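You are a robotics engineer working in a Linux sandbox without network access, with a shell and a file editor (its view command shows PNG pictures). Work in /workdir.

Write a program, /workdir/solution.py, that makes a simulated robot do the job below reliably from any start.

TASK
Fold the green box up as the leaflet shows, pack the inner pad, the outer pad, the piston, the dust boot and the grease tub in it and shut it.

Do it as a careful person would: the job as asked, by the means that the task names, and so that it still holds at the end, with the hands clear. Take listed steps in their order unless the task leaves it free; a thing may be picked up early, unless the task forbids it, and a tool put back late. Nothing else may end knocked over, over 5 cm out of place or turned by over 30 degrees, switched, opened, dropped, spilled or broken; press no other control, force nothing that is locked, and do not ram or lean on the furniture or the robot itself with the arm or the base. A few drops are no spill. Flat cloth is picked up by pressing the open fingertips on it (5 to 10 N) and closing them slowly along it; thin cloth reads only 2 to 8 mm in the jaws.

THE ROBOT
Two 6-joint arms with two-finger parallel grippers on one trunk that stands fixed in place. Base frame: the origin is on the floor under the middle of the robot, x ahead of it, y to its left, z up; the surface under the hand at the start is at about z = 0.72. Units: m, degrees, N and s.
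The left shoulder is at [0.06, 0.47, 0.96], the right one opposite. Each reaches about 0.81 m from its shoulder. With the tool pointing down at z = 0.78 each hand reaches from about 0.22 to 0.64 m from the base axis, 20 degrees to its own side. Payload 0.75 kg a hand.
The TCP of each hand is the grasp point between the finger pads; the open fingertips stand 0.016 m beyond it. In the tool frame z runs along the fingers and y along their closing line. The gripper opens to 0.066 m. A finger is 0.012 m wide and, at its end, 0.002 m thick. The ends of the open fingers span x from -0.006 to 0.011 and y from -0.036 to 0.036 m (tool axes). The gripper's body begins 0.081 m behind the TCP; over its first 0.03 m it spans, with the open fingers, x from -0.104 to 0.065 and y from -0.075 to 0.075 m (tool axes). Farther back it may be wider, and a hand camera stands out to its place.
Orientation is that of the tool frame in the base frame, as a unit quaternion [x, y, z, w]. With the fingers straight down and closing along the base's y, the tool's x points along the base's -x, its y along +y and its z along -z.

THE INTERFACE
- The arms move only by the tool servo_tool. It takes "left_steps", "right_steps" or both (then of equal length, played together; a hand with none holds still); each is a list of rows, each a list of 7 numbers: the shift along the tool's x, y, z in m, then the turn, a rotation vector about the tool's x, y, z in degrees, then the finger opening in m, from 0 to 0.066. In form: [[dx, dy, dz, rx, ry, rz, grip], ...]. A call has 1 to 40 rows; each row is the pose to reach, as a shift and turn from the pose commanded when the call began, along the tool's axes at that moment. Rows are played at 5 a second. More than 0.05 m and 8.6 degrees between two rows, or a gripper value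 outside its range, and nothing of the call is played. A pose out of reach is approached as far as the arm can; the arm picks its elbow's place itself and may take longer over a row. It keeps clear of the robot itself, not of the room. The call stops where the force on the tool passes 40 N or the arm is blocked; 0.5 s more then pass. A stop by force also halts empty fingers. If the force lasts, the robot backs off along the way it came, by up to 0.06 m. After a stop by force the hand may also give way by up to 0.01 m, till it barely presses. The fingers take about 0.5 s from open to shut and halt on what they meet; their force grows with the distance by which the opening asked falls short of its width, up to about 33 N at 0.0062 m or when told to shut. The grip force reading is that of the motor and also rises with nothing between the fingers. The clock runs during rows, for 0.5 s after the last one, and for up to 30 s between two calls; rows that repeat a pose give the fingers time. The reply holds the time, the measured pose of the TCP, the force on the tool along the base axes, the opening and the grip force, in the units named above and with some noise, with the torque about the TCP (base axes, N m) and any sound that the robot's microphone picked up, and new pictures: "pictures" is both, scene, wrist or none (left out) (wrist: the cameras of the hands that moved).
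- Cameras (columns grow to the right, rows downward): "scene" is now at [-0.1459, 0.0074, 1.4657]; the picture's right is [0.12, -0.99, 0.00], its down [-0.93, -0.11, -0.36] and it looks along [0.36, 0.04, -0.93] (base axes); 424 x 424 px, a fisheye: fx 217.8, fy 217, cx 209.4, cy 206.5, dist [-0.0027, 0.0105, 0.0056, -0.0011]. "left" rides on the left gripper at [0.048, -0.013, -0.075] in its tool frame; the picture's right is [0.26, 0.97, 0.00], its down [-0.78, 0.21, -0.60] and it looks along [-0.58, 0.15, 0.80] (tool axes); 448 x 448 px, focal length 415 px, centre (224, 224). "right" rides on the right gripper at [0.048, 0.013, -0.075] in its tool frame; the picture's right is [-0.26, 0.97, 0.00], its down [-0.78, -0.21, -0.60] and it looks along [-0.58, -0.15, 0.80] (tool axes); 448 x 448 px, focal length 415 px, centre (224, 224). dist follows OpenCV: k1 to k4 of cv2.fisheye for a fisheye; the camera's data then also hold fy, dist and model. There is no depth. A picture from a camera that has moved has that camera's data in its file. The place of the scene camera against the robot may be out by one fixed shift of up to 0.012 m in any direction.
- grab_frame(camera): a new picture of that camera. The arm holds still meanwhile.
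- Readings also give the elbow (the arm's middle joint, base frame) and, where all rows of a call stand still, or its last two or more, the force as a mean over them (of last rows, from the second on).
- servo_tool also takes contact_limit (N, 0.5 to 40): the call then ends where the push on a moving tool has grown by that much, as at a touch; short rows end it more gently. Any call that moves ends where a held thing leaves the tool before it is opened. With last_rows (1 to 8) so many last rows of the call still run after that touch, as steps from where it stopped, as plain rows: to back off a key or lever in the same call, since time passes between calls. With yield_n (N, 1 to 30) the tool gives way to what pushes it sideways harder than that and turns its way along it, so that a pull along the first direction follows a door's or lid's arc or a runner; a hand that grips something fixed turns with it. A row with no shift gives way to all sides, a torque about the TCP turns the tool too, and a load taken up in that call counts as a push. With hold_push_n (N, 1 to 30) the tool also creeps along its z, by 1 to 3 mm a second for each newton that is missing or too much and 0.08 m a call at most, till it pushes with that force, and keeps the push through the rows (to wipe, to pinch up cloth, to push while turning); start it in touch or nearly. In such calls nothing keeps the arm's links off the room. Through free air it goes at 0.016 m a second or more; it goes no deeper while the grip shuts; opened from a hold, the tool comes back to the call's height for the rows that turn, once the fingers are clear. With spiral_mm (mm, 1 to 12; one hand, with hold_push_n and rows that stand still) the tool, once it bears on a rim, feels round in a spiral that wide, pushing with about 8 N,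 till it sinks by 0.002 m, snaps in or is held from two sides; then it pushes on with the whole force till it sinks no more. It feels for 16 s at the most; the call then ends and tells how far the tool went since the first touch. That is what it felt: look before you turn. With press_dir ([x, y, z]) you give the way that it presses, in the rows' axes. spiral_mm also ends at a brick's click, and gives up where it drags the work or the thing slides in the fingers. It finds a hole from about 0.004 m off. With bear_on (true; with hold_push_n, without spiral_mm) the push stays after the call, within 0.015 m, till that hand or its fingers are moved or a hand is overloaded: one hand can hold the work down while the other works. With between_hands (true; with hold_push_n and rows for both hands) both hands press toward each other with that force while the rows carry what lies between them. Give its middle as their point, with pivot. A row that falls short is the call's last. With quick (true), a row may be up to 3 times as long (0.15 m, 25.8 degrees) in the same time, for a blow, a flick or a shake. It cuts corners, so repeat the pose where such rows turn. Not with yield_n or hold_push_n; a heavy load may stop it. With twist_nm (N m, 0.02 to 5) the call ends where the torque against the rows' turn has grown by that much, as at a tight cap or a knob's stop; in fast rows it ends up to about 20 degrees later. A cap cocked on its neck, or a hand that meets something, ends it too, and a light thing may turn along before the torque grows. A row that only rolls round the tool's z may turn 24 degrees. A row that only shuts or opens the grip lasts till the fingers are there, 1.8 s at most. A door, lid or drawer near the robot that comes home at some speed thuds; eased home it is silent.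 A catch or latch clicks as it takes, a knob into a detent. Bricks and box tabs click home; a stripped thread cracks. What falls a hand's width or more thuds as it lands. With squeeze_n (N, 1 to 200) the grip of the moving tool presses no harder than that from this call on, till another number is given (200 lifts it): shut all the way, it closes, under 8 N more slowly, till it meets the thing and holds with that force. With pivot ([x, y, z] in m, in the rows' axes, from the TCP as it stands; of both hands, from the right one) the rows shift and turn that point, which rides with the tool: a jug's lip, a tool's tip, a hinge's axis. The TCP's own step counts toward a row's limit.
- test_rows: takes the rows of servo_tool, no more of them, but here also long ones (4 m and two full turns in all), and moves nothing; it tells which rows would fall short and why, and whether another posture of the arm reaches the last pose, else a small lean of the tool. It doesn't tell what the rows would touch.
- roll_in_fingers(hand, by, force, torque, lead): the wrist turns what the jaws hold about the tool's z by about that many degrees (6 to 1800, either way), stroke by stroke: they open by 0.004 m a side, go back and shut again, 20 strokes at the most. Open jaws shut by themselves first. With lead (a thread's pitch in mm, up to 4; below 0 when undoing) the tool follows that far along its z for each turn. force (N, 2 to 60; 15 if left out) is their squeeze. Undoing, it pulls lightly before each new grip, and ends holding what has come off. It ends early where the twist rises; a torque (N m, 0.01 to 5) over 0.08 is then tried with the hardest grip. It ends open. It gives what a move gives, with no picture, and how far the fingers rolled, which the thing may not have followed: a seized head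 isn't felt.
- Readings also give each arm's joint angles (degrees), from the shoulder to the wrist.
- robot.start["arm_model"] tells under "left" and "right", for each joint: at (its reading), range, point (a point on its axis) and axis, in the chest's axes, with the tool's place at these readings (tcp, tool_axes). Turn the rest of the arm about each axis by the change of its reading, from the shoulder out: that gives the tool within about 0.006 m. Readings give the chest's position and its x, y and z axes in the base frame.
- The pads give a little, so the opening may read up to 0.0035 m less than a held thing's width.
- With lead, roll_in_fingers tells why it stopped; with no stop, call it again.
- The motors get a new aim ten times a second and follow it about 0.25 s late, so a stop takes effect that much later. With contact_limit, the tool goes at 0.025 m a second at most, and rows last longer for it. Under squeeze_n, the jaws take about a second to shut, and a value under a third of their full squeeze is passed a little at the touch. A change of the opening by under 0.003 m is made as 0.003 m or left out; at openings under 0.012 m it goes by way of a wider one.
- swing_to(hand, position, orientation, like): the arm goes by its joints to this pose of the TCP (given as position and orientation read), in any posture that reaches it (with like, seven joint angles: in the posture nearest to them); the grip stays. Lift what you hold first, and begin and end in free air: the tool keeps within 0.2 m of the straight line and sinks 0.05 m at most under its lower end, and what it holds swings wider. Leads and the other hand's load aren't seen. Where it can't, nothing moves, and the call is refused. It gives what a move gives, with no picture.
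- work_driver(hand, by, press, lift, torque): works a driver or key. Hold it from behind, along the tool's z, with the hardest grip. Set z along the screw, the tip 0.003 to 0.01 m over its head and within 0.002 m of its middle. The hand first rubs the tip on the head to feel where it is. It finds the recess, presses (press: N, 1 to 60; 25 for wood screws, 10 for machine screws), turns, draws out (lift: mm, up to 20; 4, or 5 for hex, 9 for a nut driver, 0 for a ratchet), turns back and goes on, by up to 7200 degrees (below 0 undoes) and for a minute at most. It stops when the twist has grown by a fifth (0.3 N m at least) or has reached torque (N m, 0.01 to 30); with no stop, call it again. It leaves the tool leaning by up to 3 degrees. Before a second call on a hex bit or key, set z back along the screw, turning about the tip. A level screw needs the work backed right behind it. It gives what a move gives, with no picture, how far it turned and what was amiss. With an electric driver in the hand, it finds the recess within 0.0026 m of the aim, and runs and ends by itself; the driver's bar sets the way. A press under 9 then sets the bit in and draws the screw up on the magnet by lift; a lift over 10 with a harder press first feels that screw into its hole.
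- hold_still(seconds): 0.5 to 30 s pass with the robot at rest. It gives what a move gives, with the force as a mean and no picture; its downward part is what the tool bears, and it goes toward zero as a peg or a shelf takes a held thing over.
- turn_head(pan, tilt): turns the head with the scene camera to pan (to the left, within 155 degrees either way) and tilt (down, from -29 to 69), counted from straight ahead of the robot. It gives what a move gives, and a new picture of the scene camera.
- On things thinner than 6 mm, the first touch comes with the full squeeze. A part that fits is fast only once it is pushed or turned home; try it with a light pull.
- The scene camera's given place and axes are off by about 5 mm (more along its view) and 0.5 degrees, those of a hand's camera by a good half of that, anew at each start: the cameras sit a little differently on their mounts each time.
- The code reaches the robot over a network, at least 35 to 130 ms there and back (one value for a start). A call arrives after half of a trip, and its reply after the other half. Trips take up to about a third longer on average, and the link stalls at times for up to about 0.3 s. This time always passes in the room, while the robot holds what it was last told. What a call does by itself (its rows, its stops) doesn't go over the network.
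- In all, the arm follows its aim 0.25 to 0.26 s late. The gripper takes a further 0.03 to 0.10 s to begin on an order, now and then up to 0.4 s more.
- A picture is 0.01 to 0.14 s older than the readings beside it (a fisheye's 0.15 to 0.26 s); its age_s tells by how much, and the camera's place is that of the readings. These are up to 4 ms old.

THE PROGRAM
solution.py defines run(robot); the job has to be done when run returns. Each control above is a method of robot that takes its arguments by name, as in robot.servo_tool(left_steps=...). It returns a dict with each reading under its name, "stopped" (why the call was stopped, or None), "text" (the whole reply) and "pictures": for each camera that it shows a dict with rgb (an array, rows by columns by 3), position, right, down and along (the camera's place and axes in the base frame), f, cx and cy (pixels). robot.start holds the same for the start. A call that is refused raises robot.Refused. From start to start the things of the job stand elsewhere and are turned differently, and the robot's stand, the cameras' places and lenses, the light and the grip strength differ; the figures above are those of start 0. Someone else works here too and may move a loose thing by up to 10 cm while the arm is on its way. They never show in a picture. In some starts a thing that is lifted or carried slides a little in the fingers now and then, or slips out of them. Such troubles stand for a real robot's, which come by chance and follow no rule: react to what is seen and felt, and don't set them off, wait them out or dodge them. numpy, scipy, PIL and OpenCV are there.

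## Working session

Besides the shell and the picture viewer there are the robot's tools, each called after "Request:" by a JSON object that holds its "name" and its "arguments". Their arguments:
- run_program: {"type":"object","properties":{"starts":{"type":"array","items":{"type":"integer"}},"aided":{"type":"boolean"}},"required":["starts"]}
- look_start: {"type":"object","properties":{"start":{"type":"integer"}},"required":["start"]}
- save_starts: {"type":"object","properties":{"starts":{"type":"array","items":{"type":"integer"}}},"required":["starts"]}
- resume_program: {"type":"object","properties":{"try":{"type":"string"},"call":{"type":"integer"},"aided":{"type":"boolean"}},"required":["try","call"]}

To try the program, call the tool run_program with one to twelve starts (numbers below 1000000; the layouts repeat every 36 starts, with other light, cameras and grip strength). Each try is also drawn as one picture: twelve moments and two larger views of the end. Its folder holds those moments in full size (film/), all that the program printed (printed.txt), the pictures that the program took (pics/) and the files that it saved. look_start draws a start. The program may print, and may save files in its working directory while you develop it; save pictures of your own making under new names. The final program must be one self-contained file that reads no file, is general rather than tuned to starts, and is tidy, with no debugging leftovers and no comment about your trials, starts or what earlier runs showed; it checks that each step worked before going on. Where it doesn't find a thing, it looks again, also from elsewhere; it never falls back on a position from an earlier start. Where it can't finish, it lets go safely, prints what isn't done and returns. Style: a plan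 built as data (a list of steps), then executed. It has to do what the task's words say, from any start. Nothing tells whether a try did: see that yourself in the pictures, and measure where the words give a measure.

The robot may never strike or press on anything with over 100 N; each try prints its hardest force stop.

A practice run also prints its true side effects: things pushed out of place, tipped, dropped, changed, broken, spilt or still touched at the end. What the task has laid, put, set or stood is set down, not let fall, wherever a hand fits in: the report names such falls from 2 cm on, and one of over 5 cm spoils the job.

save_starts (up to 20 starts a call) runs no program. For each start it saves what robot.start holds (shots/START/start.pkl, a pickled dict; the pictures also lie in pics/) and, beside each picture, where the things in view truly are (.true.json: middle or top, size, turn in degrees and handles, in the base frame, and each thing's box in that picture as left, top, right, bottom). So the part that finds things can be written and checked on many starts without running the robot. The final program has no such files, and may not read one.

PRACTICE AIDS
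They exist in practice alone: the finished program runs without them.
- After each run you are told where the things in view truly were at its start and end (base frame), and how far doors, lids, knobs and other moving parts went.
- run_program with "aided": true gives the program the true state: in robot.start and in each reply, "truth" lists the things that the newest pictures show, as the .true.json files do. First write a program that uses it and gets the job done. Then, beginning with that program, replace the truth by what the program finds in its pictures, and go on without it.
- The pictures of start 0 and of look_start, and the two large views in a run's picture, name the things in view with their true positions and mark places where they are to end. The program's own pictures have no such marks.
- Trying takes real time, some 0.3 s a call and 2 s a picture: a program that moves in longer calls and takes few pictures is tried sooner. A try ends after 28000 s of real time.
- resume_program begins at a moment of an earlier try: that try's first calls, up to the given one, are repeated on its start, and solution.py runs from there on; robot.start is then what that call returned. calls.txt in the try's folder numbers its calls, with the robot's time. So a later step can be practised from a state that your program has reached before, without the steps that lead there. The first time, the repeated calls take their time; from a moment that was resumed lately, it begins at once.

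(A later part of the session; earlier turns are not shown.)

```bash
cd /workdir; cat src/k_shift.py src/m_crease.py src/r_stage.py src/s_plan.py exp/full.py exp/devkit.py
```

```text
# ---------------------------------------------------------------- holding and shifting the box with shut fingertips

def leaning(hand, point, leans=(0, 12, 22, 32), rolls=range(0, 360, 45), away=None):
    """Ways to point the tool down at a point, leaning toward its shoulder or another way, as (cost, z, y)."""
    away = unit((SHOULDER[hand] - point) * (1, 1, 0)) if away is None else away
    for lean in leans:
        R = turn(np.cross(EZ, away), lean)
        for roll in rolls:
            yield lean / 30, R @ -EZ, R @ turn(EZ, roll) @ away


SLIDE_SPOTS = {'left': (('lid', .18), ('back', .1), ('floor', .04)), 'right': (('inner', -.15), ('front', -.1), ('floor', -.04), ('floor', -.01))}


def slide_once(room, goal, press=12.):
    """Slides the box toward a pose, with a fingertip of each hand on it."""
    rig, start, spots, axes = room.rig, room.box, {}, {}
    flat = [name for name, T in panel_frames(room.angles).items() if T[2, 2] > .999]
    path = [(blend(start, goal, s), height) for s, height in ((0, .07), (0, CARD), (.5, CARD), (1, CARD), (1, .07))]
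    for hand in HANDS:
        room.park(hand)
    for hand in ('right', 'left'):
        options = []
        for k, (panel, y) in enumerate(SLIDE_SPOTS[hand]):
            for x in (0, .05, -.05) if panel in flat else ():
                for cost, z, closing in leaning(hand, apply(path[2][0], (x, y, CARD))):
                    stroke = [Way(tool_pose(apply(box, (x, y, height)), z, closing), 0., box=box) for box, height in path]
                    options.append((cost + .4 * k + abs(x) * 4, stroke))
        stroke = room.best(hand, options, flat, 'box')
        room.travel(hand, stroke[0].pose, 0.)
        spots[hand], axes[hand] = apply(inv(start) @ stroke[1].pose, TIP), stroke[0].pose[:3, :3]
    confirm(room)
    pull = {h: .5 * press * unit(apply(goal, spot) - apply(start, spot) + 1e-6) for h, spot in spots.items()}

    def go(rows):
        """Each row is the share of the way, the fingertips' height, and how far they press down and pull along."""
        tracks = {}
        for hand, R in axes.items():
            joints = [rig.arm[hand].goal]
            for s, height, _, _ in rows:
                joints.append(rig.arm[hand].joints(frame(R, apply(blend(start, goal, s), spots[hand]) + EZ * height - R @ TIP), joints[-1]))
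            tracks[hand] = rig.track(hand, joints[1:], 0., [pull[hand] * along - EZ * press * down for _, _, down, along in rows])
        if not rig.send(tracks):
            raise Trouble('the box does not slide')

    count = int(max(np.linalg.norm(apply(goal, p) - apply(start, p)) for p in spots.values()) / .01) + 2
    go([(0, height, 0, 0) for height in (.045, .02, .01, .005, 0)] + [(0, 0, 1, 0)] * 2 + [(s, 0, 1, 1) for s in np.linspace(0, 1, count)])
    room.box = goal
    for _ in range(3):
        misses = {h: (apply(arm.aim, TIP) - apply(arm.pose, TIP)) * (1, 1, 0) for h, arm in rig.arm.items()}
        print('slide', {h: (m[:2] * 1000).round().tolist() for h, m in misses.items()})  # DEV
        if max(map(np.linalg.norm, misses.values())) < .002:
            break
        for hand, miss in misses.items():
            pull[hand] += 600 * miss * min(1, .008 / (np.linalg.norm(miss) + 1e-9))
        go([(1, 0, 1, 1)] * 2)
    go([(1, 0, 1, 0), (1, 0, .4, 0), (1, .01, 0, 0), (1, .035, 0, 0), (1, .07, 0, 0)])


def slide(room, stage, within):
    """Brings the box to a stage if it is not within reach of that, and measures where it has got to."""
    goal = stage_pose(stage)
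    for limit in (within, .005, .008):
        if gap_between(room.box, goal) < limit:
            return
        slide_once(room, goal)
        room.park('right')
        inspect(room, 'left', near=('lid',) if stage == 'wings' else ('floor',))
    if gap_between(room.box, goal) > .015:
        raise Trouble('the box does not get to its place')


def finger_end(depth):
    """The corners of the last stretch of the finger at +y, from its tip."""
    return np.array([(x, y, -up) for up in (0, depth) for x in (-.0049 - .364 * up, .0046 + .25 * up) for y in (.1 * up, .002 + .425 * up)])


def hold_options(room, hand, spots, away, force=17., backing=False, lean=24):
    """Ways to press a flat panel down at one of some spots, with the tool leaning away from the other hand's work.
    With backing, the spot is the foot of a side wall, and the fingers stand where they keep that wall from leaning in."""
    options, away = [], room.box[:3, :3] @ unit(away)
    for k, spot in enumerate(spots):
        point = apply(room.box, (*spot, CARD))
        for cost, z, y in leaning(hand, point, (lean, lean + 7, lean - 7, lean + 14), range(0, 360, 90 if backing else 45), away):
            down = over = tool_pose(point, z, y)
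            if backing:
                outward = np.sign(spot[0]) * room.box[:3, 0]
                shut = np.vstack([finger_end(.046 / -z[2]) * (1, s, 1) for s in (1, -1)])
                down = frame(p=-outward * (shut @ down[:3, :3].T @ outward).max()) @ down
                over = frame(p=-outward * .018) @ down
            options.append((.3 * k + abs(cost - lean / 30) + .6 * abs(np.dot(down[:3, 0], away)),
                            [Way(raised(over, .07), 0.), Way(raised(over, .025), 0.), Way(raised(down, .008), 0., step=.012), Way(down, 0., step=.004),
                             Way(down, 0., -EZ * force, wait=1)]))
    return options


def hold(room, hand, panel, spots, away, work=None, **how):
    """Presses a panel down in the way that leaves the other hand most room for its work."""
    room.park(OTHER[hand])
    options, held = hold_options(room, hand, spots, away, **how), (panel, 'sideL', 'sideR') if how.get('backing') else (panel,)
    if work:
        cost, stroke = room.pair(hand, options, held, work)
        if stroke is None:
            raise Trouble('no way for both hands')
        options = [(0, stroke)]
        print('pair cost %.2f' % cost)  # DEV
    stroke = room.best(hand, options, held, panel)
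    room.travel(hand, stroke[0].pose, 0.)
    confirm(room)
    room.rig.follow(hand, stroke[1:])


def let_go(room, hand):
    """Ends a hold."""
    arm = room.rig.arm[hand]
    room.park(OTHER[hand])
    room.rig.follow(hand, [Way(arm.aim, arm.grip), Way(raised(arm.aim, .01), arm.grip, step=.006), Way(raised(arm.aim, .07), arm.grip)])
    room.park(hand)


def back_off(room, hand):
    """Takes a hand that is still low up out of its work."""
    arm = room.rig.arm[hand]
    height = apply(arm.pose, TIP)[2] - TABLE
    if height < .065:
        opening = min(WIDE, arm.width + .012) if arm.grip + .001 < arm.width else arm.grip
        room.rig.follow(hand, [Way(arm.aim, opening, wait=3), Way(raised(arm.aim, .08 - height), opening, step=.012)], squeeze_n=200)


# ---------------------------------------------------------------- creasing a panel while the other hand holds its neighbour flat
# A crease's axes: origin on the table under the hinge, x toward the panel that stays flat, z up.
# A flat panel is first pinched up by its edge. Once it keeps a small angle, the outer finger gets under it and takes it along its arc.
# Card springs back, so it is bent too far and held there for some seconds.

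LEANS = (0, -8, 8, -16, 16, -24, 24, -32, 32)
LEVELS = (-1.2, 0., -2.5, -1.2, .8, -2.)
YIELD, CREASE_MOMENT = 14., 1.25


def set_of(bend, held=False):
    """The angle that a crease keeps after it was bent this far."""
    return max(0., (.655 if held else .56) * (bend - YIELD))


def crease_axes(name, along):
    """A crease's axes in the flat blank, at a distance along its hinge."""
    _, point, axis, _ = PANELS[name]
    return frame(np.array([np.cross(axis, EZ), axis, EZ]).T, point * (1, 1, 0) + axis * along)


def crease_size(name):
    """How far a panel stands out from its hinge, and the force at its edge that bends it."""
    outline = PANELS[name][3]
    corners = apply(inv(crease_axes(name, 0)), np.c_[outline, np.zeros(len(outline))])
    length = -corners[:, 0].min()
    return length, CREASE_MOMENT * np.ptp(corners[:, 1]) / length


def face_point(radius, angle):
    """A point of a folded panel's outer face, in its crease's axes."""
    c, s = np.cos(np.radians(angle)), np.sin(np.radians(angle))
    return vec(-radius * c - CARD / 2 * s, 0, CARD / 2 + radius * s - CARD / 2 * c)


def jaw_pose(crease, point, tilt, width, lean, side, finger):
    """The tool's pose with its inner (1) or outer (-1) fingertip at a point. It tilts about the hinge, and leans along it."""
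    z = turn(EY, tilt) @ turn(EX, lean) @ -EZ
    lowest = .0047 * abs(np.sin(np.radians(lean)))
    return crease @ tool_pose(point + turn(EY, tilt) @ EZ * lowest, z, side * turn(EY, tilt) @ EX, side * finger, width)


def pinch_stroke(crease, length, start, lean, side, level, goal=40.):
    """The inner fingertip presses the flat neighbour, the outer one squeezes the edge, and the hand tilts about the first."""
    inner = vec(WIDE - .0045 + face_point(length, start)[0], 0, CARD)
    press, push = crease[:3, :3] @ (0, 0, -15), crease[:3, :3] @ (4, 0, -14)

    def reach(bend):
        x, _, z = face_point(length, bend) - inner
        return np.degrees(np.arctan2(z, -x)), np.hypot(x, z)

    def at(height, tilt, width):
        return jaw_pose(crease, inner + EZ * height, tilt, width, lean, side, 1)

    above, near, down = (at(height, level, WIDE) for height in (.065, .01, 0))
    path = [(reach(bend)[0] - reach(start)[0] + level, reach(bend)[1]) for bend in np.linspace(start, goal, 7)]
    over = [Way(at(0, tilt, width), width - .011, push, .02, width) for tilt, width in path]
    over[0].wait, over[-1].wait = 4, 2
    free = at(0, path[-1][0], WIDE)
    return ([Way(above, WIDE), Way(near, WIDE)], [Way(down, WIDE, step=.004), Way(down, WIDE, press, wait=2), *over],
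            [Way(free, WIDE, press / 2, wait=1), Way(raised(free, .015), WIDE), Way(raised(near, .025), WIDE)])


def rub_stroke(crease, length, force, lean, side, goal=58.):
    """The outer fingertip comes down on the table, bears on the panel's edge and takes it up by friction."""
    def at(point, bend=0.):
        return jaw_pose(crease, point, -4 + .25 * bend, WIDE, lean, side, -1)

    def push(size, slant):
        return crease[:3, :3] @ turn(EY, slant) @ EX * size

    foot = vec(-length - .007, 0, 0)
    up = [Way(at(foot), WIDE, push(4, 90), .004, wait=1), Way(at(foot + EX * .007), WIDE, push(1.6 * force, 35), .003, wait=2)]
    up += [Way(at(face_point(length, bend), bend), WIDE, push(force * (1.5 + .7 * bend / goal), max(0, bend - 25)), .005) for bend in np.linspace(4, goal, 9)]
    up[-1].wait = 2
    return ([Way(at(foot + EZ * .07), WIDE), Way(at(foot + EZ * .01), WIDE)], up,
            [Way(at(face_point(length, goal) + (-.022, 0, .005), goal), WIDE), Way(at(foot + EZ * .05), WIDE)])


def arc_stroke(crease, length, force, start, goal, tilt, lean, side):
    """The outer finger gets under the panel's edge, takes it along its arc, and lets it come back."""
    first = np.clip(face_point(length, start)[2] - .001, .004, .012)

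    def at(bend, gap=0., height=0.):
        overlap = np.interp(bend, (30, 80), (first, .012))
        by_edge = face_point(length, bend) + overlap * (turn(EY, tilt) @ (.1, 0, -1))
        by_tip = face_point(length - overlap, bend)
        point = by_edge + (by_tip - by_edge) * np.interp(bend - tilt, (80, 95), (0, 1))
        return jaw_pose(crease, point + (-gap, 0, height), tilt, WIDE, lean, side, -1)

    def push(bend):
        size = np.interp(bend, (0, 35, 70, 130), (2.5 + force, 3.5 + force, 2 + force, 1.4 * force))
        return crease[:3, :3] @ turn(EY, max(0, bend - 90)) @ EX * size

    angles = [a for a in (*range(11, 50, 7), *range(54, 180, 9)) if start + 3 < a < goal - 3] + [goal]
    up = [Way(at(start, .008), WIDE, step=.006), Way(at(start), WIDE, push(start) * (start < 30), .004, wait=1)]
    up += [Way(at(bend), WIDE, push(bend), .006 if bend < 40 else .012) for bend in angles]
    rest = max(set_of(goal), start, 30)
    back = [Way(at(bend), WIDE, push(bend) * (bend - rest) / (goal - rest), .015) for bend in np.arange(goal - 15, rest, -15)]
    return [Way(at(start, .008, .05), WIDE), Way(at(start, .008, .008), WIDE)], up, back + [Way(at(rest, .008), WIDE), Way(at(rest, .008, .05), WIDE)]


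def play(room, hand, parts, linger=0., squeeze=200):
    """Plays a stroke of three parts: the way there, the work, and, after holding the card bent for a while, the way back."""
    rig, (toward, work, back) = room.rig, parts
    room.travel(hand, toward[0].pose, toward[0].grip)
    rig.follow(hand, toward[1:])
    rig.settle(hand)
    done = rig.follow(hand, work, squeeze_n=squeeze)
    sync(rig, room, 'work', hand)  # DEV
    if done and linger:
        done = rig.press_home(hand, work[-1].force, linger)
        sync(rig, room, 'held', hand)  # DEV
    if not done:
        back = [Way(rig.arm[hand].aim, back[-1].grip, wait=1), Way(raised(rig.arm[hand].aim, .05), back[-1].grip)]
    return rig.follow(hand, back, squeeze_n=200) and done


def lift_options(room, name, alongs, level):
    start, length = np.clip(room.angles.get(name, 0.), 0, 4), crease_size(name)[0]
    return [(abs(lean) / 8 + .2 * k, pinch_stroke(room.box @ crease_axes(name, along), length, start, lean, side, level))
            for k, along in enumerate(alongs) for lean in LEANS[:7] for side in (1, -1)], (name, PANELS[name][0])


def arc_options(room, name, alongs, goal):
    start = max(3., room.angles.get(name, 0.))
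    return [(abs(lean) / 20 + .2 * k + abs(tilt + 5) / 8, arc_stroke(room.box @ crease_axes(name, along), *crease_size(name), start, goal, tilt, lean, side))
            for k, along in enumerate(alongs) for tilt in (-5, -2) for lean in LEANS for side in (1, -1)], (name, PANELS[name][0])


def crease(room, name, spots, alongs, goal, linger, least):
    """The right hand holds the panel's neighbour at one of some spots. The left one bends the panel until it keeps the least angle."""
    hold(room, 'right', PANELS[name][0], spots, -EY, [lift_options(room, name, alongs, LEVELS[0]), arc_options(room, name, alongs, goal)])
    for level in LEVELS:
        inspect(room, 'left', (name,))
        if room.angles[name] >= least:
            return let_go(room, 'right')
        if room.angles[name] < 4:
            play(room, 'left', room.best('left', *lift_options(room, name, alongs, level), name), squeeze=10)
            room.expect(**{name: 12.})
        else:
            play(room, 'left', room.best('left', *arc_options(room, name, alongs, goal), name), linger)
            room.expect(**{name: set_of(goal, linger > 4)}, **{ear: -25. for ear in EARS if PANELS[ear][0] == name})
    raise Trouble('it does not stay up')


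# ---------------------------------------------------------------- where the box lies for each piece of the work

# stage: the place of the floor's middle, and the folds that are made before the box gets there
STAGES = {'side': ((.36, .11), ()), 'ears': ((.417, .06), SIDES[:1]), 'front': ((.325, .06), SIDES + EARS[:2]),
          'wings': ((.397, -.095), SIDES + EARS + FRONT), 'lid': ((.34, -.01), SIDES + EARS + FRONT + ('wingL', 'wingR'))}


def stage_pose(stage):
    return frame(p=(*STAGES[stage][0], TABLE))


# ---------------------------------------------------------------- the plan

SLOT_OF = {'inner pad': (-.04, -.021), 'outer pad': (-.034, .035), 'piston': (.066, .004), 'dust boot': (.03, -.024), 'grease tub': (.036, .036)}
# what is to be done, the stage at which it is done, how, and with what
PLAN = [
    ('find the blank', None, get_bearings, ()),
    ('find the parts', None, survey, ()),
    *((f'clear the {name} out of the way', None, set_aside, (name,)) for name in PARTS),
    ('fold the right side up', 'side', crease, ('sideR', [(-.04, -.055), (-.02, -.055)], (-.05, -.03), 158, 9, 86)),
    ('fold the left side up', 'ears', crease, ('sideL', [(.02, -.05), (.04, -.055)], (.05, .03), 158, 9, 86)),
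    ('fold the left back ear in', 'ears', fold_ear, ('bearL',)),
    ('fold the left front ear in', 'ears', fold_ear, ('fearL',)),
    ('stand the left side upright', 'ears', set_upright, ('sideL',)),
    ('fold the right back ear in', 'front', fold_ear, ('bearR',)),
    ('fold the right front ear in', 'front', fold_ear, ('fearR',)),
    ('stand the right side upright', 'front', set_upright, ('sideR',)),
    ('fold the front wall up and roll the inner wall over', 'front', fold_front, ()),
    ('fold the left lid wing up', 'wings', crease, ('wingL', [(.04, .18), (0, .18)], (.03, .015), 154, 9, 84)),
    ('fold the right lid wing up', 'wings', crease, ('wingR', [(-.04, .185), (0, .185)], (-.03, -.015), 154, 9, 84)),
    ('fold the lid flap up', 'wings', crease, ('flap', [(-.06, .185), (-.03, .185)], (.06, .03), 125, 0, 50)),
    *((f'pack the {name}', 'lid', pack, (name, SLOT_OF[name])) for name in PARTS),
    ('shut the lid', 'lid', shut_lid, ()),
]


def hands_clear(room):
    """Takes both hands out of their work, the higher one first."""
    for hand in sorted(HANDS, key=lambda hand: -room.rig.arm[hand].pose[2, 3]):
        back_off(room, hand)
        room.park(hand)


def carry_out(room, step):
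    """Does a step of the plan; after a trouble it looks at the box anew and tries again. Tells whether it is done."""
    what, stage, action, arguments = step
    for attempt in range(4):
        try:
            if attempt:
                hands_clear(room)
            if attempt and action is not get_bearings:
                still_in_place(room)
                inspect(room, 'left')
            if stage:
                slide(room, stage, .005 if attempt else .012)
            action(room, *arguments)
            return True
        except (Trouble, room.rig.robot.Refused) as trouble:
            print(f'{what}: {trouble}')
    return False


FIRST, LAST = None, 99
def run(robot):
    rig, room = lab(robot)
    try:
        for k in range(getattr(room, 'step', 0 if RESUME is None else 2) if FIRST is None else FIRST, min(LAST + 1, len(PLAN))):
            room.step = k; print(f'== {k} {PLAN[k][0]} | call {rig.robot.n} t {rig.reply["time"]:.0f}')
            if not carry_out(room, PLAN[k]): print('GAVE UP'); break
            room.step = k + 1; rig.wait(.5)
    except Exception as e:
        import traceback; traceback.print_exc()
    save(rig)
import pickle, base64, zlib
class Counted:
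    def __init__(s, robot, n=0): s.r, s.n, s.start, s.Refused = robot, n, robot.start, robot.Refused
    def __getattr__(s, k):
        f = getattr(s.r, k)
        def g(*a, **kw):
            s.n += 1
            return f(*a, **kw)
        return g
SHORT = {'left side': 'sideL', 'right side': 'sideR', 'front wall': 'front', 'wall top': 'top', 'inner wall': 'inner', 'back wall': 'back', 'lid': 'lid', 'lid flap': 'flap',
         'left front ear': 'fearL', 'right front ear': 'fearR', 'left back ear': 'bearL', 'right back ear': 'bearR', 'left lid wing': 'wingL', 'right lid wing': 'wingR'}
def truth_of(truth):
    A, B = {}, None
    for t in truth or []:
        if 'now' in t and t['name'][10:] in SHORT: A[SHORT[t['name'][10:]]] = t['now']
        if t['name'] == 'green box': B = t
    return A, B
SHOWN = {}
def say(rig, tag, hand=None, box=None):
    A, B = truth_of(rig.reply.get('truth'))
    s = f'{rig.robot.n} {tag:10s}'
    if hand:
        a = rig.arm[hand]; tip = apply(inv(box) @ a.pose, TIP) * 1000; aim = apply(inv(box) @ a.aim, TIP) * 1000
        s += ' tip %.0f %.0f %.1f miss %.1f %.1f %.1f' % (*tip, *(tip - aim)) + ' F %.0f %.0f %.0f' % tuple(box[:3, :3].T @ a.force) + ' w %.1f g %.0f' % (a.width * 1000, rig.reply[hand + '_grasp_force'])
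    s += " | " + " ".join(f"{k} {v:.1f}" for k, v in sorted(A.items()) if abs(v - SHOWN.get(k, 0)) > .45); SHOWN.update({k: v for k, v in A.items() if abs(v - SHOWN.get(k, 0)) > .45})
    if B: s += ' | %.0f %.0f %.0f y%.0f t%.0f' % (*np.array(B['centre']) * 1000, B['yaw'], B['tilt'])
    for k in rig.reply:
        if 'sound' in k or 'hear' in k or k != 'text' and 'click' in str(rig.reply[k])[:200]: s += f' {k}={rig.reply[k]}'
    print(s)
def dump_state(rig):
    room = getattr(rig, 'room', None)
    if room is None: return None
    return pickle.dumps({k: v for k, v in vars(room).items() if k not in ('rig', 'bench', 'views', 'note')})
def pack_bench(b): return dict(top=b.top, bare=b.bare, heights=np.round(b.heights / b.CELL).astype(np.uint8))
def unpack_bench(d):
    b = Bench.__new__(Bench); b.top, b.bare, b.heights = d['top'], d['bare'], d['heights'] * Bench.CELL
    b.places = b.CORNER + b.CELL * np.moveaxis(np.indices((*b.SHAPE[:2], 1)), 0, -1)[:, :, 0]
    b.field = (ndimage.distance_transform_edt(np.arange(b.SHAPE[2]) >= d['heights'][..., None]) - .5) * b.CELL
    return b
def lab(robot):
    if RESUME is None:
        rig = Rig(Counted(robot)); return rig, Room(rig)
    ds = [pickle.loads(zlib.decompress(base64.b64decode(r))) for r in RESUME]
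    d = min(ds, key=lambda d: abs(d['time'] - robot.start['time']) + 100 * sum(np.abs(d['arms'][h]['read'][:3, 3] - robot.start[h + '_position']).sum() for h in HANDS))
    rig = Rig(Counted(robot, d['n'])); room = Room(rig)
    for h, a in rig.arm.items(): vars(a).update(d['arms'][h])
    rig.scene_error = d['scene_error']; rig.clicks = d['clicks']; vars(room).update(d['state']); room.bench = unpack_bench(d['bench'])
    return rig, room
def save(rig):
    if getattr(rig.room, 'bench', None): rig.log.append(dict(bench=pack_bench(rig.room.bench)))
    pickle.dump(rig.log, open('log.pkl', 'wb'))
def sync(rig, room, tag='', hand=None): say(rig, tag, hand, room.box)
def truth_pose(truth, angles):
    A, B = truth_of(truth); F = panel_frames({**angles, **A}); a, b = [], []
    for t in truth or []:
        n = 'floor' if t['name'] == 'green box' else SHORT.get(t['name'][10:]) if 'now' in t else None
        if n and n[:4] != 'wing':
            o = PANELS[n][3]; a.append(apply(F[n], (*(o.min(0) + o.max(0)) / 2, CARD / 2))[:2]); b.append(t['centre'][:2])
    if len(a) < 3: return None
    a, b = np.array(a), np.array(b); u, v = a - a.mean(0), b - b.mean(0)
    R = turn(EZ, np.degrees(np.arctan2((u[:, 0] * v[:, 1] - u[:, 1] * v[:, 0]).sum(), (u * v).sum())))
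    return frame(R, (*(b.mean(0) - R[:2, :2] @ a.mean(0)), TABLE))
def note_fit(room, fit, shown):
    truth = room.rig.log[-1].get('truth'); A = truth_of(truth)[0]
    d = inv(room.box) @ fit.pose; T = truth_pose(truth, fit.angles); e = None if T is None else inv(T) @ fit.pose
    print(room.rig.robot.n, ' fit %d %.2f' % (fit.count, fit.share), 'moved %.0f %.0f %.1f' % (*d[:2, 3] * 1000, yaw_of(d)), '' if e is None else 'err %.0f %.0f %.1f' % (*e[:2, 3] * 1000, yaw_of(e)),
          ' '.join('%s %.0f(%.0f)%s' % (n, fit.angles[n], A.get(n, -99), '' if n in shown else '?') for n in FOLDS if n in room.unsure), '|',
          ' '.join('%s %.0f(%.0f)' % (n, a, A[n]) for n, a in fit.angles.items() if n in A and n not in room.unsure and abs(a - A[n]) > 3.5))
```

```bash
cd /workdir; cat src/n_ears.py src/o_front.py src/p_lid.py
```

```text
# ---------------------------------------------------------------- folding an ear in
# An ear's axes: origin at the foot of its hinge, x along the side wall, y into the box, z up the hinge.
# One finger sweeps round the hinge behind the ear, and then pinches it to the wall against the other.

EAR_TOP = .0457


def ear_axes(room, name):
    side = PANELS[name][0]
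    across, along = np.sign(PANELS[side][1][0]), -np.sign(PANELS[name][1][1])
    T = room.box @ panel_frames(room.angles)[side]
    return apply(T, (PANELS[side][1][0], PANELS[name][1][1], CARD / 2)), T[:3, :3] @ np.array([along * EY, EZ, across * EX]).T


def ear_stroke(foot, axes, z, side, start, goal, radius=.035, depth=.016):
    """The stroke that takes an ear from start to goal and back until it stands free."""
    wall, inward, up = axes.T
    R = tool_pose(np.zeros(3), z, side * inward * (1, 1, 0))[:3, :3]
    pusher, other = (finger_end(depth) * (1, s, 1) @ R.T for s in (side, -side))
    closing = side * R[:, 1]

    def pushing(angle, gap):
        c, s = np.cos(np.radians(angle)), np.sin(np.radians(angle))
        along, behind = -c * wall + s * inward, -s * wall - c * inward
        out = np.interp(angle, (-50, 0), (.025, radius))
        tip = foot + up * (EAR_TOP - depth) + along * (out - (pusher @ along).mean()) + behind * (CARD / 2 + gap - (pusher @ behind).min())
        return tip, (np.dot(tip - foot, inward) + (other @ inward).max() + CARD / 2) / np.dot(closing, inward)

    def at(angle, gap=0., height=0.):
        tip, width = pushing(angle, gap)
        if angle < 90:
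            width = pushing(min(90, angle + 40), gap)[1]
        width = np.clip(width + np.interp(angle, (100, 135), (.012, -.001)), 0, WIDE)
        return frame(R, tip + EZ * height - R @ (TIP + EY * side * width / 2)), width

    first = min(start, 0) if start < 40 else start
    ways = [at(first, .008, .05), at(first, .008, -.004)] + [at(a, 0, np.interp(a, (40, 110), (-.004, 0))) for a in np.arange(first, goal, 11.)] + [at(goal)]
    stroke = [Way(pose, width, step=.01 if k else .025) for k, (pose, width) in enumerate(ways)]
    stroke[-1].grip, stroke[-1].wait = 0., 3
    return stroke + [Way(*at(a, gap, height), step=.015) for a, gap, height in ((160, 0, 0), (140, 0, 0), (120, 0, 0), (100, .002, 0), (90, .004, .005), (90, .004, .05))]


def ear_options(room, name, goal=172):
    foot, axes = ear_axes(room, name)
    outward, wall = unit(-axes[:, 1] * (1, 1, 0)), axes[:, 0]
    options = []
    for tilt in (8, 0, -8):
        for lean in (-16, -24, -32, -39):
            z = -unit(EZ + outward * np.tan(np.radians(tilt)) + wall * np.tan(np.radians(lean)))
            options += [(abs(lean) / 20 + (8 - tilt) / 16, ear_stroke(foot, axes, z, side, room.angles.get(name, 0.), goal)) for side in (1, -1)]
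    return options, (name, PANELS[name][0])


def fold_ear(room, name, least=74):
    """One hand holds the floor and backs the side wall, and the other takes the ear round."""
    side, (x, y, _) = PANELS[name][0], np.sign(PANELS[name][1])
    hand = 'left' if y > 0 else 'right'
    room.angles[side] = 84.
    hold(room, OTHER[hand], 'floor', [(x * .1045, -y * far) for far in (.055, .04, .028, .015)], -y * EY, [ear_options(room, name)], backing=True)
    for _ in range(4):
        inspect(room, hand, (name,))
        if room.angles[name] >= least:
            return let_go(room, OTHER[hand])
        stroke = room.best(hand, *ear_options(room, name), name)
        room.travel(hand, stroke[0].pose, stroke[0].grip)
        if room.rig.follow(hand, stroke[1:-12]) and room.rig.follow(hand, stroke[-12:-6], squeeze_n=12):
            sync(room.rig, room, name, hand)  # DEV
            room.rig.follow(hand, stroke[-6:], squeeze_n=200)
        back_off(room, hand)
        room.expect(**{name: 90.})
    raise Trouble('it does not stay in')


def upright_options(room, name):
    """Strokes that push a side wall in until its ears stand on the floor."""
    outward, options = np.sign(PANELS[name][1][0]) * EX, []
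    for along in (-.04, -.015, .015, .04):
        for lean in LEANS:
            for tilt in (10, 0):
                for y in (EY, -EY):
                    R = tool_pose(np.zeros(3), -(EZ + outward * np.tan(np.radians(tilt)) + EY * np.tan(np.radians(lean))), y)[:3, :3]
                    shut = np.vstack([finger_end(.015 / -R[2, 2]) * (1, s, 1) for s in (1, -1)]) @ R.T
                    far, near = (room.box @ frame(R, outward * (x - (shut @ outward).min()) + (0, along, .032) - R @ TIP) for x in (.124, .099))
                    options.append((abs(lean) / 20 + (10 - tilt) / 10, [Way(raised(far, .05), 0.), Way(far, 0.), Way(near, 0., room.box[:3, :3] @ outward * -2, .004, wait=4),
                                                                         Way(far, 0., step=.005), Way(raised(far, .05), 0.)]))
    return options, (name,)


def set_upright(room, name, least=87):
    """A side wall stays where it is left, within some degrees, and must not lean out when the inner wall comes down over its ear."""
    if name not in room.unsure and room.angles[name] >= 90:
        return
    hold(room, 'left', 'floor', [(0, .04), (0, 0)], EY, [upright_options(room, name)])
    inspect(room, 'right', (name,))
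    for _ in range(3):
        stroke = room.best('right', *upright_options(room, name), name)
        room.travel('right', stroke[0].pose, 0.)
        room.rig.follow('right', stroke[1:2])
        room.rig.settle('right')
        sync(room.rig, room, 'far', 'right')  # DEV
        room.rig.follow('right', stroke[2:3])
        sync(room.rig, room, 'near', 'right')  # DEV
        room.rig.follow('right', stroke[3:])
        room.expect(**{name: 91.})
        inspect(room, 'right', (name,))
        if room.angles[name] >= least:
            return let_go(room, 'left')
    raise Trouble('it leans out')


# ---------------------------------------------------------------- raising the front wall and rolling the inner wall over
# The tool leans out over the front, so that its fingers are a ramp under the inner wall's edge.

RIDGE, INNER_HINGE, INNER_EDGE = -.1247, -.1315, -.1763
FRONT_WALL = ('front', 'top', 'inner', 'floor', 'fearL', 'fearR')


def front_frames(front, top, inner):
    return panel_frames({'front': front, 'top': top, 'inner': inner})


def front_jaws(room, tip, tilt, lean, side, finger, width):
    """The tool's pose with its inner (1) or outer (-1) fingertip at a point of the box."""
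    R = turn(EX, tilt)
    lowest = .0047 * abs(np.sin(np.radians(lean)))
    return room.box @ tool_pose(tip + R @ EZ * lowest, R @ turn(EY, lean) @ -EZ, side * R @ EY, side * finger, width)


def under_edge(along, shape, overlap, slope):
    """Where a fingertip is that carries the inner wall's edge on a face rising at this slope, or pushes the wall once that is steeper."""
    T = front_frames(*shape)['inner']
    steep = np.radians(max(slope, sum(shape)))
    return apply(T, (along, INNER_EDGE, 0)) + overlap * vec(0, np.cos(steep), -np.sin(steep))


def scoop_stroke(room, along, lean, side, tilt=36, goal=80):
    """The outer fingertip gets under the edge and swings the front wall up."""
    def at(tip, push=(0, 0), step=.025):
        return Way(front_jaws(room, tip, tilt, lean, side, -1, .03), .03, room.box[:3, :3] @ (0, *push), step)

    slope, (start, top, inner) = 84 - tilt, (room.angles.get(name, 0.) for name in ('front', 'top', 'inner'))
    foot = under_edge(along, (start, top, inner), .013, slope)
    foot[2] = max(foot[2], .004)
    arc = [under_edge(along, (front, min(26, top + .5 * (front - start)), inner + min(6, .3 * (front - start))), .013, slope) for front in np.linspace(start + 5, goal, 9)]
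    stroke = [at(foot + (0, -.025, .07)), at(foot + (0, -.025, .01)), at(foot - EY * .025, step=.005), at(foot, step=.006)]
    stroke += [at(tip, (2, 1), .012) for tip in arc]
    rest = under_edge(along, (set_of(goal) - 8, top, inner), .005, slope)
    return stroke + [at(tip, step=.02) for tip in arc[-2:3:-1]] + [at(rest), at(rest + (0, -.025, .01)), at(rest + (0, -.03, .05))]


def roll_stroke(room, along, lean, side):
    """The inner fingertip stands the front wall up, wipes the inner wall over and down until its tabs meet the floor,
    and lands on the floor before it. The outer finger backs the front wall."""
    def at(front, top, inner, reach, push, shift=(0, 0, 0), step=.01):
        angle = front + top + inner
        tilt = np.interp(angle, (170, 205, 240), (35, 8, -12))
        tip = under_edge(along, (front, top, inner), INNER_HINGE - INNER_EDGE - reach, 113 - tilt) + shift
        tip = tip - turn(EX, tilt)[:, 1] * np.interp(angle, (150, 200), (.002, 0))
        width = np.clip(backed(tip, tilt, front) + np.interp(angle, (190, 215), (.008, 0)), .018, WIDE - .002)
        return Way(front_jaws(room, tip, tilt, lean, side, 1, width), width, room.box[:3, :3] @ (0, *push), step, wait=int(front > 85))

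    front, top, inner = (room.angles[name] for name in ('front', 'top', 'inner'))
    stroke = [at(front, top, inner, .025, (0, 0), shift, .025) for shift in ((0, -.05, .04), (0, -.025, 0))]
    stroke += [at(max(front, angle), top + more, inner + more, .02, (more * .5, 0)) for angle, more in ((0, 0), (50, 2), (66, 4), (80, 5), (89, 7))]
    stroke += [at(90, max(top + 7, shape[0]), max(inner + 7, shape[1]), reach, push) for *shape, reach, push in (
        (42, 15, .022, (5, -3)), (62, 17, .025, (3, -6)), (82, 20, .028, (1, -8)), (96, 26, .031, (2, -7)), (98, 40, .035, (3, -5)),
        (98, 52, .04, (4, -3)), (98, 59, .047, (4, -3)))]
    return stroke


def backed(tip, tilt, front):
    """The opening at which the outer finger touches the front wall, with the inner fingertip at a point."""
    _, closing, up = turn(EX, tilt).T
    wall = front_frames(front, 0, 0)['front']
    corner = apply(wall, (tip[0], RIDGE, 0)) - tip
    by_tip = -np.dot(corner, wall[:3, 2]) / np.dot(closing, wall[:3, 2])
    return max(by_tip, -np.dot(corner, closing) - .1 * np.dot(corner, up)) if np.dot(corner, up) > 0 else by_tip


def pinch_way(room, along, lean, side):
    """The fingers squeeze the inner wall to the front wall; the inner one is a ramp that helps the tabs over the floor."""
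    tip = vec(along, -.066, .004)
    width = backed(tip, -12, 90)
    return Way(front_jaws(room, tip, -12, lean, side, 1, width), 0., room.box[:3, :3] @ (0, 2, -3), .005, width, 5)


def seat_ways(room, along, lean, side):
    """The fingers rub the pinched double wall down: first from where they pinched it, then from higher up."""
    def at(tilt, height, push):
        return Way(front_jaws(room, vec(along, -.0733, height), tilt, lean, side, 0, 0), 0., -EZ * push, .005, .009, 4)

    return [at(-8, .008, 8), at(-4, .008, 16), at(-5, .008, 24), at(-3, .01, 0), at(4, .026, 0), at(4, .024, 12), at(-5, .02, 24)]


def front_options(stroke_of, room):
    return [(abs(lean) / 20 + abs(along) * 10, stroke_of(room, along, lean, side)) for along in (0, -.02, .02) for lean in LEANS[:7] for side in (1, -1)]


def lift_front(room):
    """Takes the inner wall's edge off the table; the bend goes into the crease behind it."""
    crease = room.box @ frame(p=(0, -.0034, 0)) @ crease_axes('top', 0)
    options = [(abs(lean) / 8, rub_stroke(crease, .0482, crease_size('inner')[1], lean, side)) for lean in LEANS[:5] for side in (1, -1)]
    play(room, 'right', room.best('right', options, FRONT_WALL, 'inner wall'))
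    room.expect(front=0., top=12., inner=10.)


def raise_front(room):
    stroke = room.best('right', front_options(scoop_stroke, room), FRONT_WALL, 'front wall')
    room.travel('right', stroke[0].pose, stroke[0].grip)
    room.rig.follow('right', stroke[:2])
    room.rig.settle('right')
    room.rig.follow('right', stroke[2:])
    back_off(room, 'right')
    room.expect(front=33., top=12., inner=10.)


def seat_tabs(room, ways):
    """Rubs the double wall down until its tabs click into their slots, and lets go of it."""
    rig, arm = room.rig, room.rig.arm['right']
    for squeeze in (14, 20, 9):
        if rig.clicks < 2:
            rig.follow('right', ways[:2], squeeze_n=7)
            rig.follow('right', ways[1:], squeeze_n=squeeze)
            sync(rig, room, 'seat', 'right')  # DEV
    free = raised(arm.aim, max(0, apply(arm.pose, TIP)[2] - apply(arm.aim, TIP)[2]))
    rig.follow('right', [Way(free, 0., wait=1), Way(free, .015, wait=3), Way(raised(free, .015), .02, step=.006)])
    rig.follow('right', [Way(raised(free, .03), .03), Way(raised(free, .08), .03)], squeeze_n=200)
    room.expect(front=89., top=80., inner=100.)


def roll_over(room):
    """Rolls the inner wall over, pinches it until its creases have given way, and seats it in the same grip."""
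    rig = room.rig
    stroke = room.best('right', front_options(lambda *how: (roll_stroke(*how), [pinch_way(*how)], seat_ways(*how)), room), FRONT_WALL, 'inner wall')
    (above, *roll), pinch, seat = stroke
    room.travel('right', above.pose, above.grip)
    rolled = rig.follow('right', roll, squeeze_n=200)
    sync(rig, room, 'roll', 'right')  # DEV
    if rolled and rig.follow('right', pinch):
        rig.wait(9)
        sync(rig, room, 'pinch', 'right')  # DEV
        rig.follow('right', seat[:3], squeeze_n=14)
        sync(rig, room, 'rub', 'right')  # DEV
        seat_tabs(room, seat[3:])
    back_off(room, 'right')
    room.expect(front=89., top=80., inner=100.)


def seat_again(room):
    ways = room.best('right', front_options(seat_ways, room), FRONT_WALL, 'inner wall')[4:]
    room.travel('right', raised(ways[0].pose, .06), .03)
    room.rig.follow('right', [Way(ways[0].pose, .03)])
    room.rig.settle('right')
    seat_tabs(room, ways[:1] + ways)


def fold_front(room):
    """The left hand holds the floor, and the right one takes the front wall on from where it stands."""
    hold(room, 'left', 'floor', [(0, .055), (0, .04)], EY, lean=34)
    for _ in range(8):
        inspect(room, 'right', ('front',))
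        front, top, inner = (room.angles[name] for name in FRONT)
        if front > 78 and room.rig.clicks >= 2:
            room.angles.update(front=89.5, top=80., inner=100.)
            return let_go(room, 'left')
        if front > 78:
            seat_again(room)
        elif front > 22:
            roll_over(room)
        elif under_edge(0, (front, top, inner), 0, 0)[2] > .005:
            raise_front(room)
        else:
            lift_front(room)
    raise Trouble('the tabs have not clicked')


# ---------------------------------------------------------------- shutting the lid
# One hand takes the lid over with shut fingers. The other holds the tray down, and later steers the flap in.

LID_HINGE, FLAP_HINGE, FLAP_EDGE = .1247, .2678, .3072
LID = ('back', 'lid', 'flap', 'wingL', 'wingR')


def lid_point(along, distance, swing):
    """A point of the lid's outer face; the back wall takes the first 90 degrees of the swing, and the lid's crease the rest."""
    return apply(panel_frames({'back': min(swing, 90), 'lid': max(swing - 90, 0)})['lid'], (along, LID_HINGE + distance, 0))


def shut_fingers(room, point, R, toward):
    """The tool's pose with the fingertips' foremost corner, in a direction, at a point of the box."""
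    ends = np.vstack([finger_end(0) * (1, s, 1) for s in (1, -1)]) @ R.T
    foremost = ends[ends @ toward > (ends @ toward).max() - .001].mean(0)
    return room.box @ frame(R, point - foremost * (0, 1, 1) - R @ TIP)


def lid_finger(room, point, tilt, lean, side, toward, force, step=.012, wait=0):
    R = tool_pose(np.zeros(3), turn(EY, lean) @ turn(EX, -tilt) @ -EZ, side * EX)[:3, :3]
    return Way(shut_fingers(room, point, R, toward), 0., room.box[:3, :3] @ toward * force, step, wait=wait)


def lid_lift_stroke(room, along, lean, side, goal=56):
    """The fingers' side bears on the corner between lid and flap and takes it up by friction, so that it stays off the table."""
    def at(swing, force, shift=(0, 0, 0), step=.012):
        return lid_finger(room, lid_point(along, FLAP_HINGE - LID_HINGE, swing) + (0, .0015, .001) + shift, 28, lean, side, -EY, force, step)

    stroke = [at(0, 0, (0, .035, .06), .025), at(0, 0, (0, .035, .005), .025), at(0, 4, step=.008)]
    stroke += [at(swing, np.interp(swing, (0, 20, 45), (7, 5.5, 3))) for swing in np.linspace(0, goal, 9)]
    return stroke + [at(swing, 1, step=.02) for swing in (42, 30)] + [at(18, 0, (0, .01, 0)), at(18, 0, (0, .04, 0), .025)]


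def swing_stroke(room, along, lean, side):
    """The fingers get under the lid and take it over, always drawing it outward a little, so that the back wall stands up first.
    In three parts: up to where the tray must be let go, down to where the flap is steered, and home."""
    def at(swing, distance, force, step=.012, wait=0, shift=(0, 0, 0)):
        tilt = np.interp(swing, (55, 110), (50, 28))
        return lid_finger(room, lid_point(along, distance, swing) + shift, tilt, lean, side, turn(EX, max(swing, 60)) @ EZ, force, step, wait)

    up = [at(9, .125, 0, .025, shift=(0, .065, .03)), at(9, .125, 0, .025, shift=(0, .05, 0))]
    up += [at(swing, np.interp(swing, (9, 55, 90), (.124, .118, .124)), np.interp(swing, (20, 60), (0, 1.5))) for swing in (9, 20, 30, 40, 50, 60, 70, 80, 90)]
    up += [at(100, .126, 2, wait=5), at(112, .128, 2), at(122, .09, 3), at(130, .05, 4.5), at(143, .052, 4.5)]
    down = [at(158, .055, 3.5, .005, 2)]
    home = [at(165, .057, 10, .003), at(172, .058, 14, .003, 2), at(180, .06, 16, .004, 3)]
    return up, down, home + [Way(raised(home[-1].pose, .06), 0.)]


def lid_options(stroke_of, room):
    return [(abs(lean) / 15 + abs(along) * 10, stroke_of(room, along, lean, side)) for along in (0, -.03) for lean in LEANS[:5] for side in (1, -1)]


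def steer_stroke(room, along, lean, side, swing=158.):
    """The fingers' side pushes the flap's edge in until it hangs over the tray, stays while the lid comes down, and leaves."""
    R = tool_pose(np.zeros(3), turn(EY, lean) @ turn(EX, 24 - 3 * side) @ -EZ, side * EX)[:3, :3]

    def at(y, z, force=0., step=.025):
        return Way(shut_fingers(room, vec(along, y, z), R, EY), 0., room.box[:3, :3] @ EY * force, step)

    return [at(-.108, .068), at(-.085, .066, 0, .008), at(-.072, .061, 4, .005), at(-.059, .057, 6, .005)], [at(-.085, .06, 0, .01), at(-.11, .11)]


def ridge_stroke(room, along, lean, side):
    """Shut fingers press the front wall down, and lean out of the flap's way."""
    def at(shift, force=(0, 0, 0), step=.025):
        way = lid_finger(room, vec(along, -.0735, .052) + shift, -45, lean, side, -EZ, 0, step)
        way.force = room.box[:3, :3] @ force
        return way

    return [at((0, -.03, .06)), at((0, 0, .008))], [at((0, 0, 0), step=.004), at((0, 0, 0), (0, 0, -18)), at((0, 0, 0), (0, 5, -18))], [at((0, 0, 0)), at((0, -.035, .015), step=.012)]


def shut_lid(room, hand='left'):
    rig, helper = room.rig, OTHER[hand]
    toward, press, leave = room.best(helper, lid_options(ridge_stroke, room), FRONT_WALL, 'front wall')
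    room.travel(helper, toward[0].pose, 0.)
    rig.follow(helper, toward[1:])
    rig.settle(helper)
    rig.follow(helper, press); sync(rig, room, 'ridge', helper)  # DEV
    lift = room.best(hand, lid_options(lid_lift_stroke, room), LID, 'lid')
    room.travel(hand, lift[0].pose, 0.)
    for a, b in ((1, 8), (8, 12), (12, 99)): rig.follow(hand, lift[a:b]); sync(rig, room, 'lift', hand)  # DEV
    room.angles.update(back=16, lid=3)
    swings = [(cost, parts) for cost, parts in lid_options(swing_stroke, room) if min(slack(rig.arm[hand].joints(way.pose)) for way in sum(parts, [])) > 8]
    up = room.best(hand, [(cost, parts[0]) for cost, parts in swings], LID, 'lid')
    down, home = next(parts[1:] for _, parts in swings if parts[0] is up)
    room.travel(hand, up[0].pose, 0.)
    for a, b in ((1, 7), (7, 13), (13, 14), (14, 99)): rig.follow(hand, up[a:b]); sync(rig, room, 'up', hand)  # DEV
    rig.follow(helper, leave); sync(rig, room, 'left', helper)  # DEV
    rig.follow(hand, down); sync(rig, room, 'down', hand)  # DEV
    room.angles.update(back=90, lid=68)
    steer, away = room.best(helper, [(abs(lean) / 15 + abs(side - np.sign(rig.arm[helper].aim[:3, 1] @ room.box[:3, 0])), steer_stroke(room, 0, lean, side)) for lean in LEANS[:5] for side in (1, -1)], LID + FRONT_WALL, 'flap')
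    rig.follow(helper, steer[:1])
    rig.settle(helper)
    for k in (1, 2, 3): rig.follow(helper, steer[k:k + 1]); sync(rig, room, 'steer', helper)  # DEV
    for k in (0, 1): rig.follow(hand, home[k:k + 1]); sync(rig, room, 'home', hand)  # DEV
    rig.follow(helper, away); sync(rig, room, 'away', helper)  # DEV
    for k in (2, 3): rig.follow(hand, home[k:k + 1]); sync(rig, room, 'home', hand)  # DEV
    for h in HANDS: room.park(h)
    room.angles.update(back=88, lid=92, flap=88)
    rig.look('scene'); sync(rig, room, 'END')  # DEV
```

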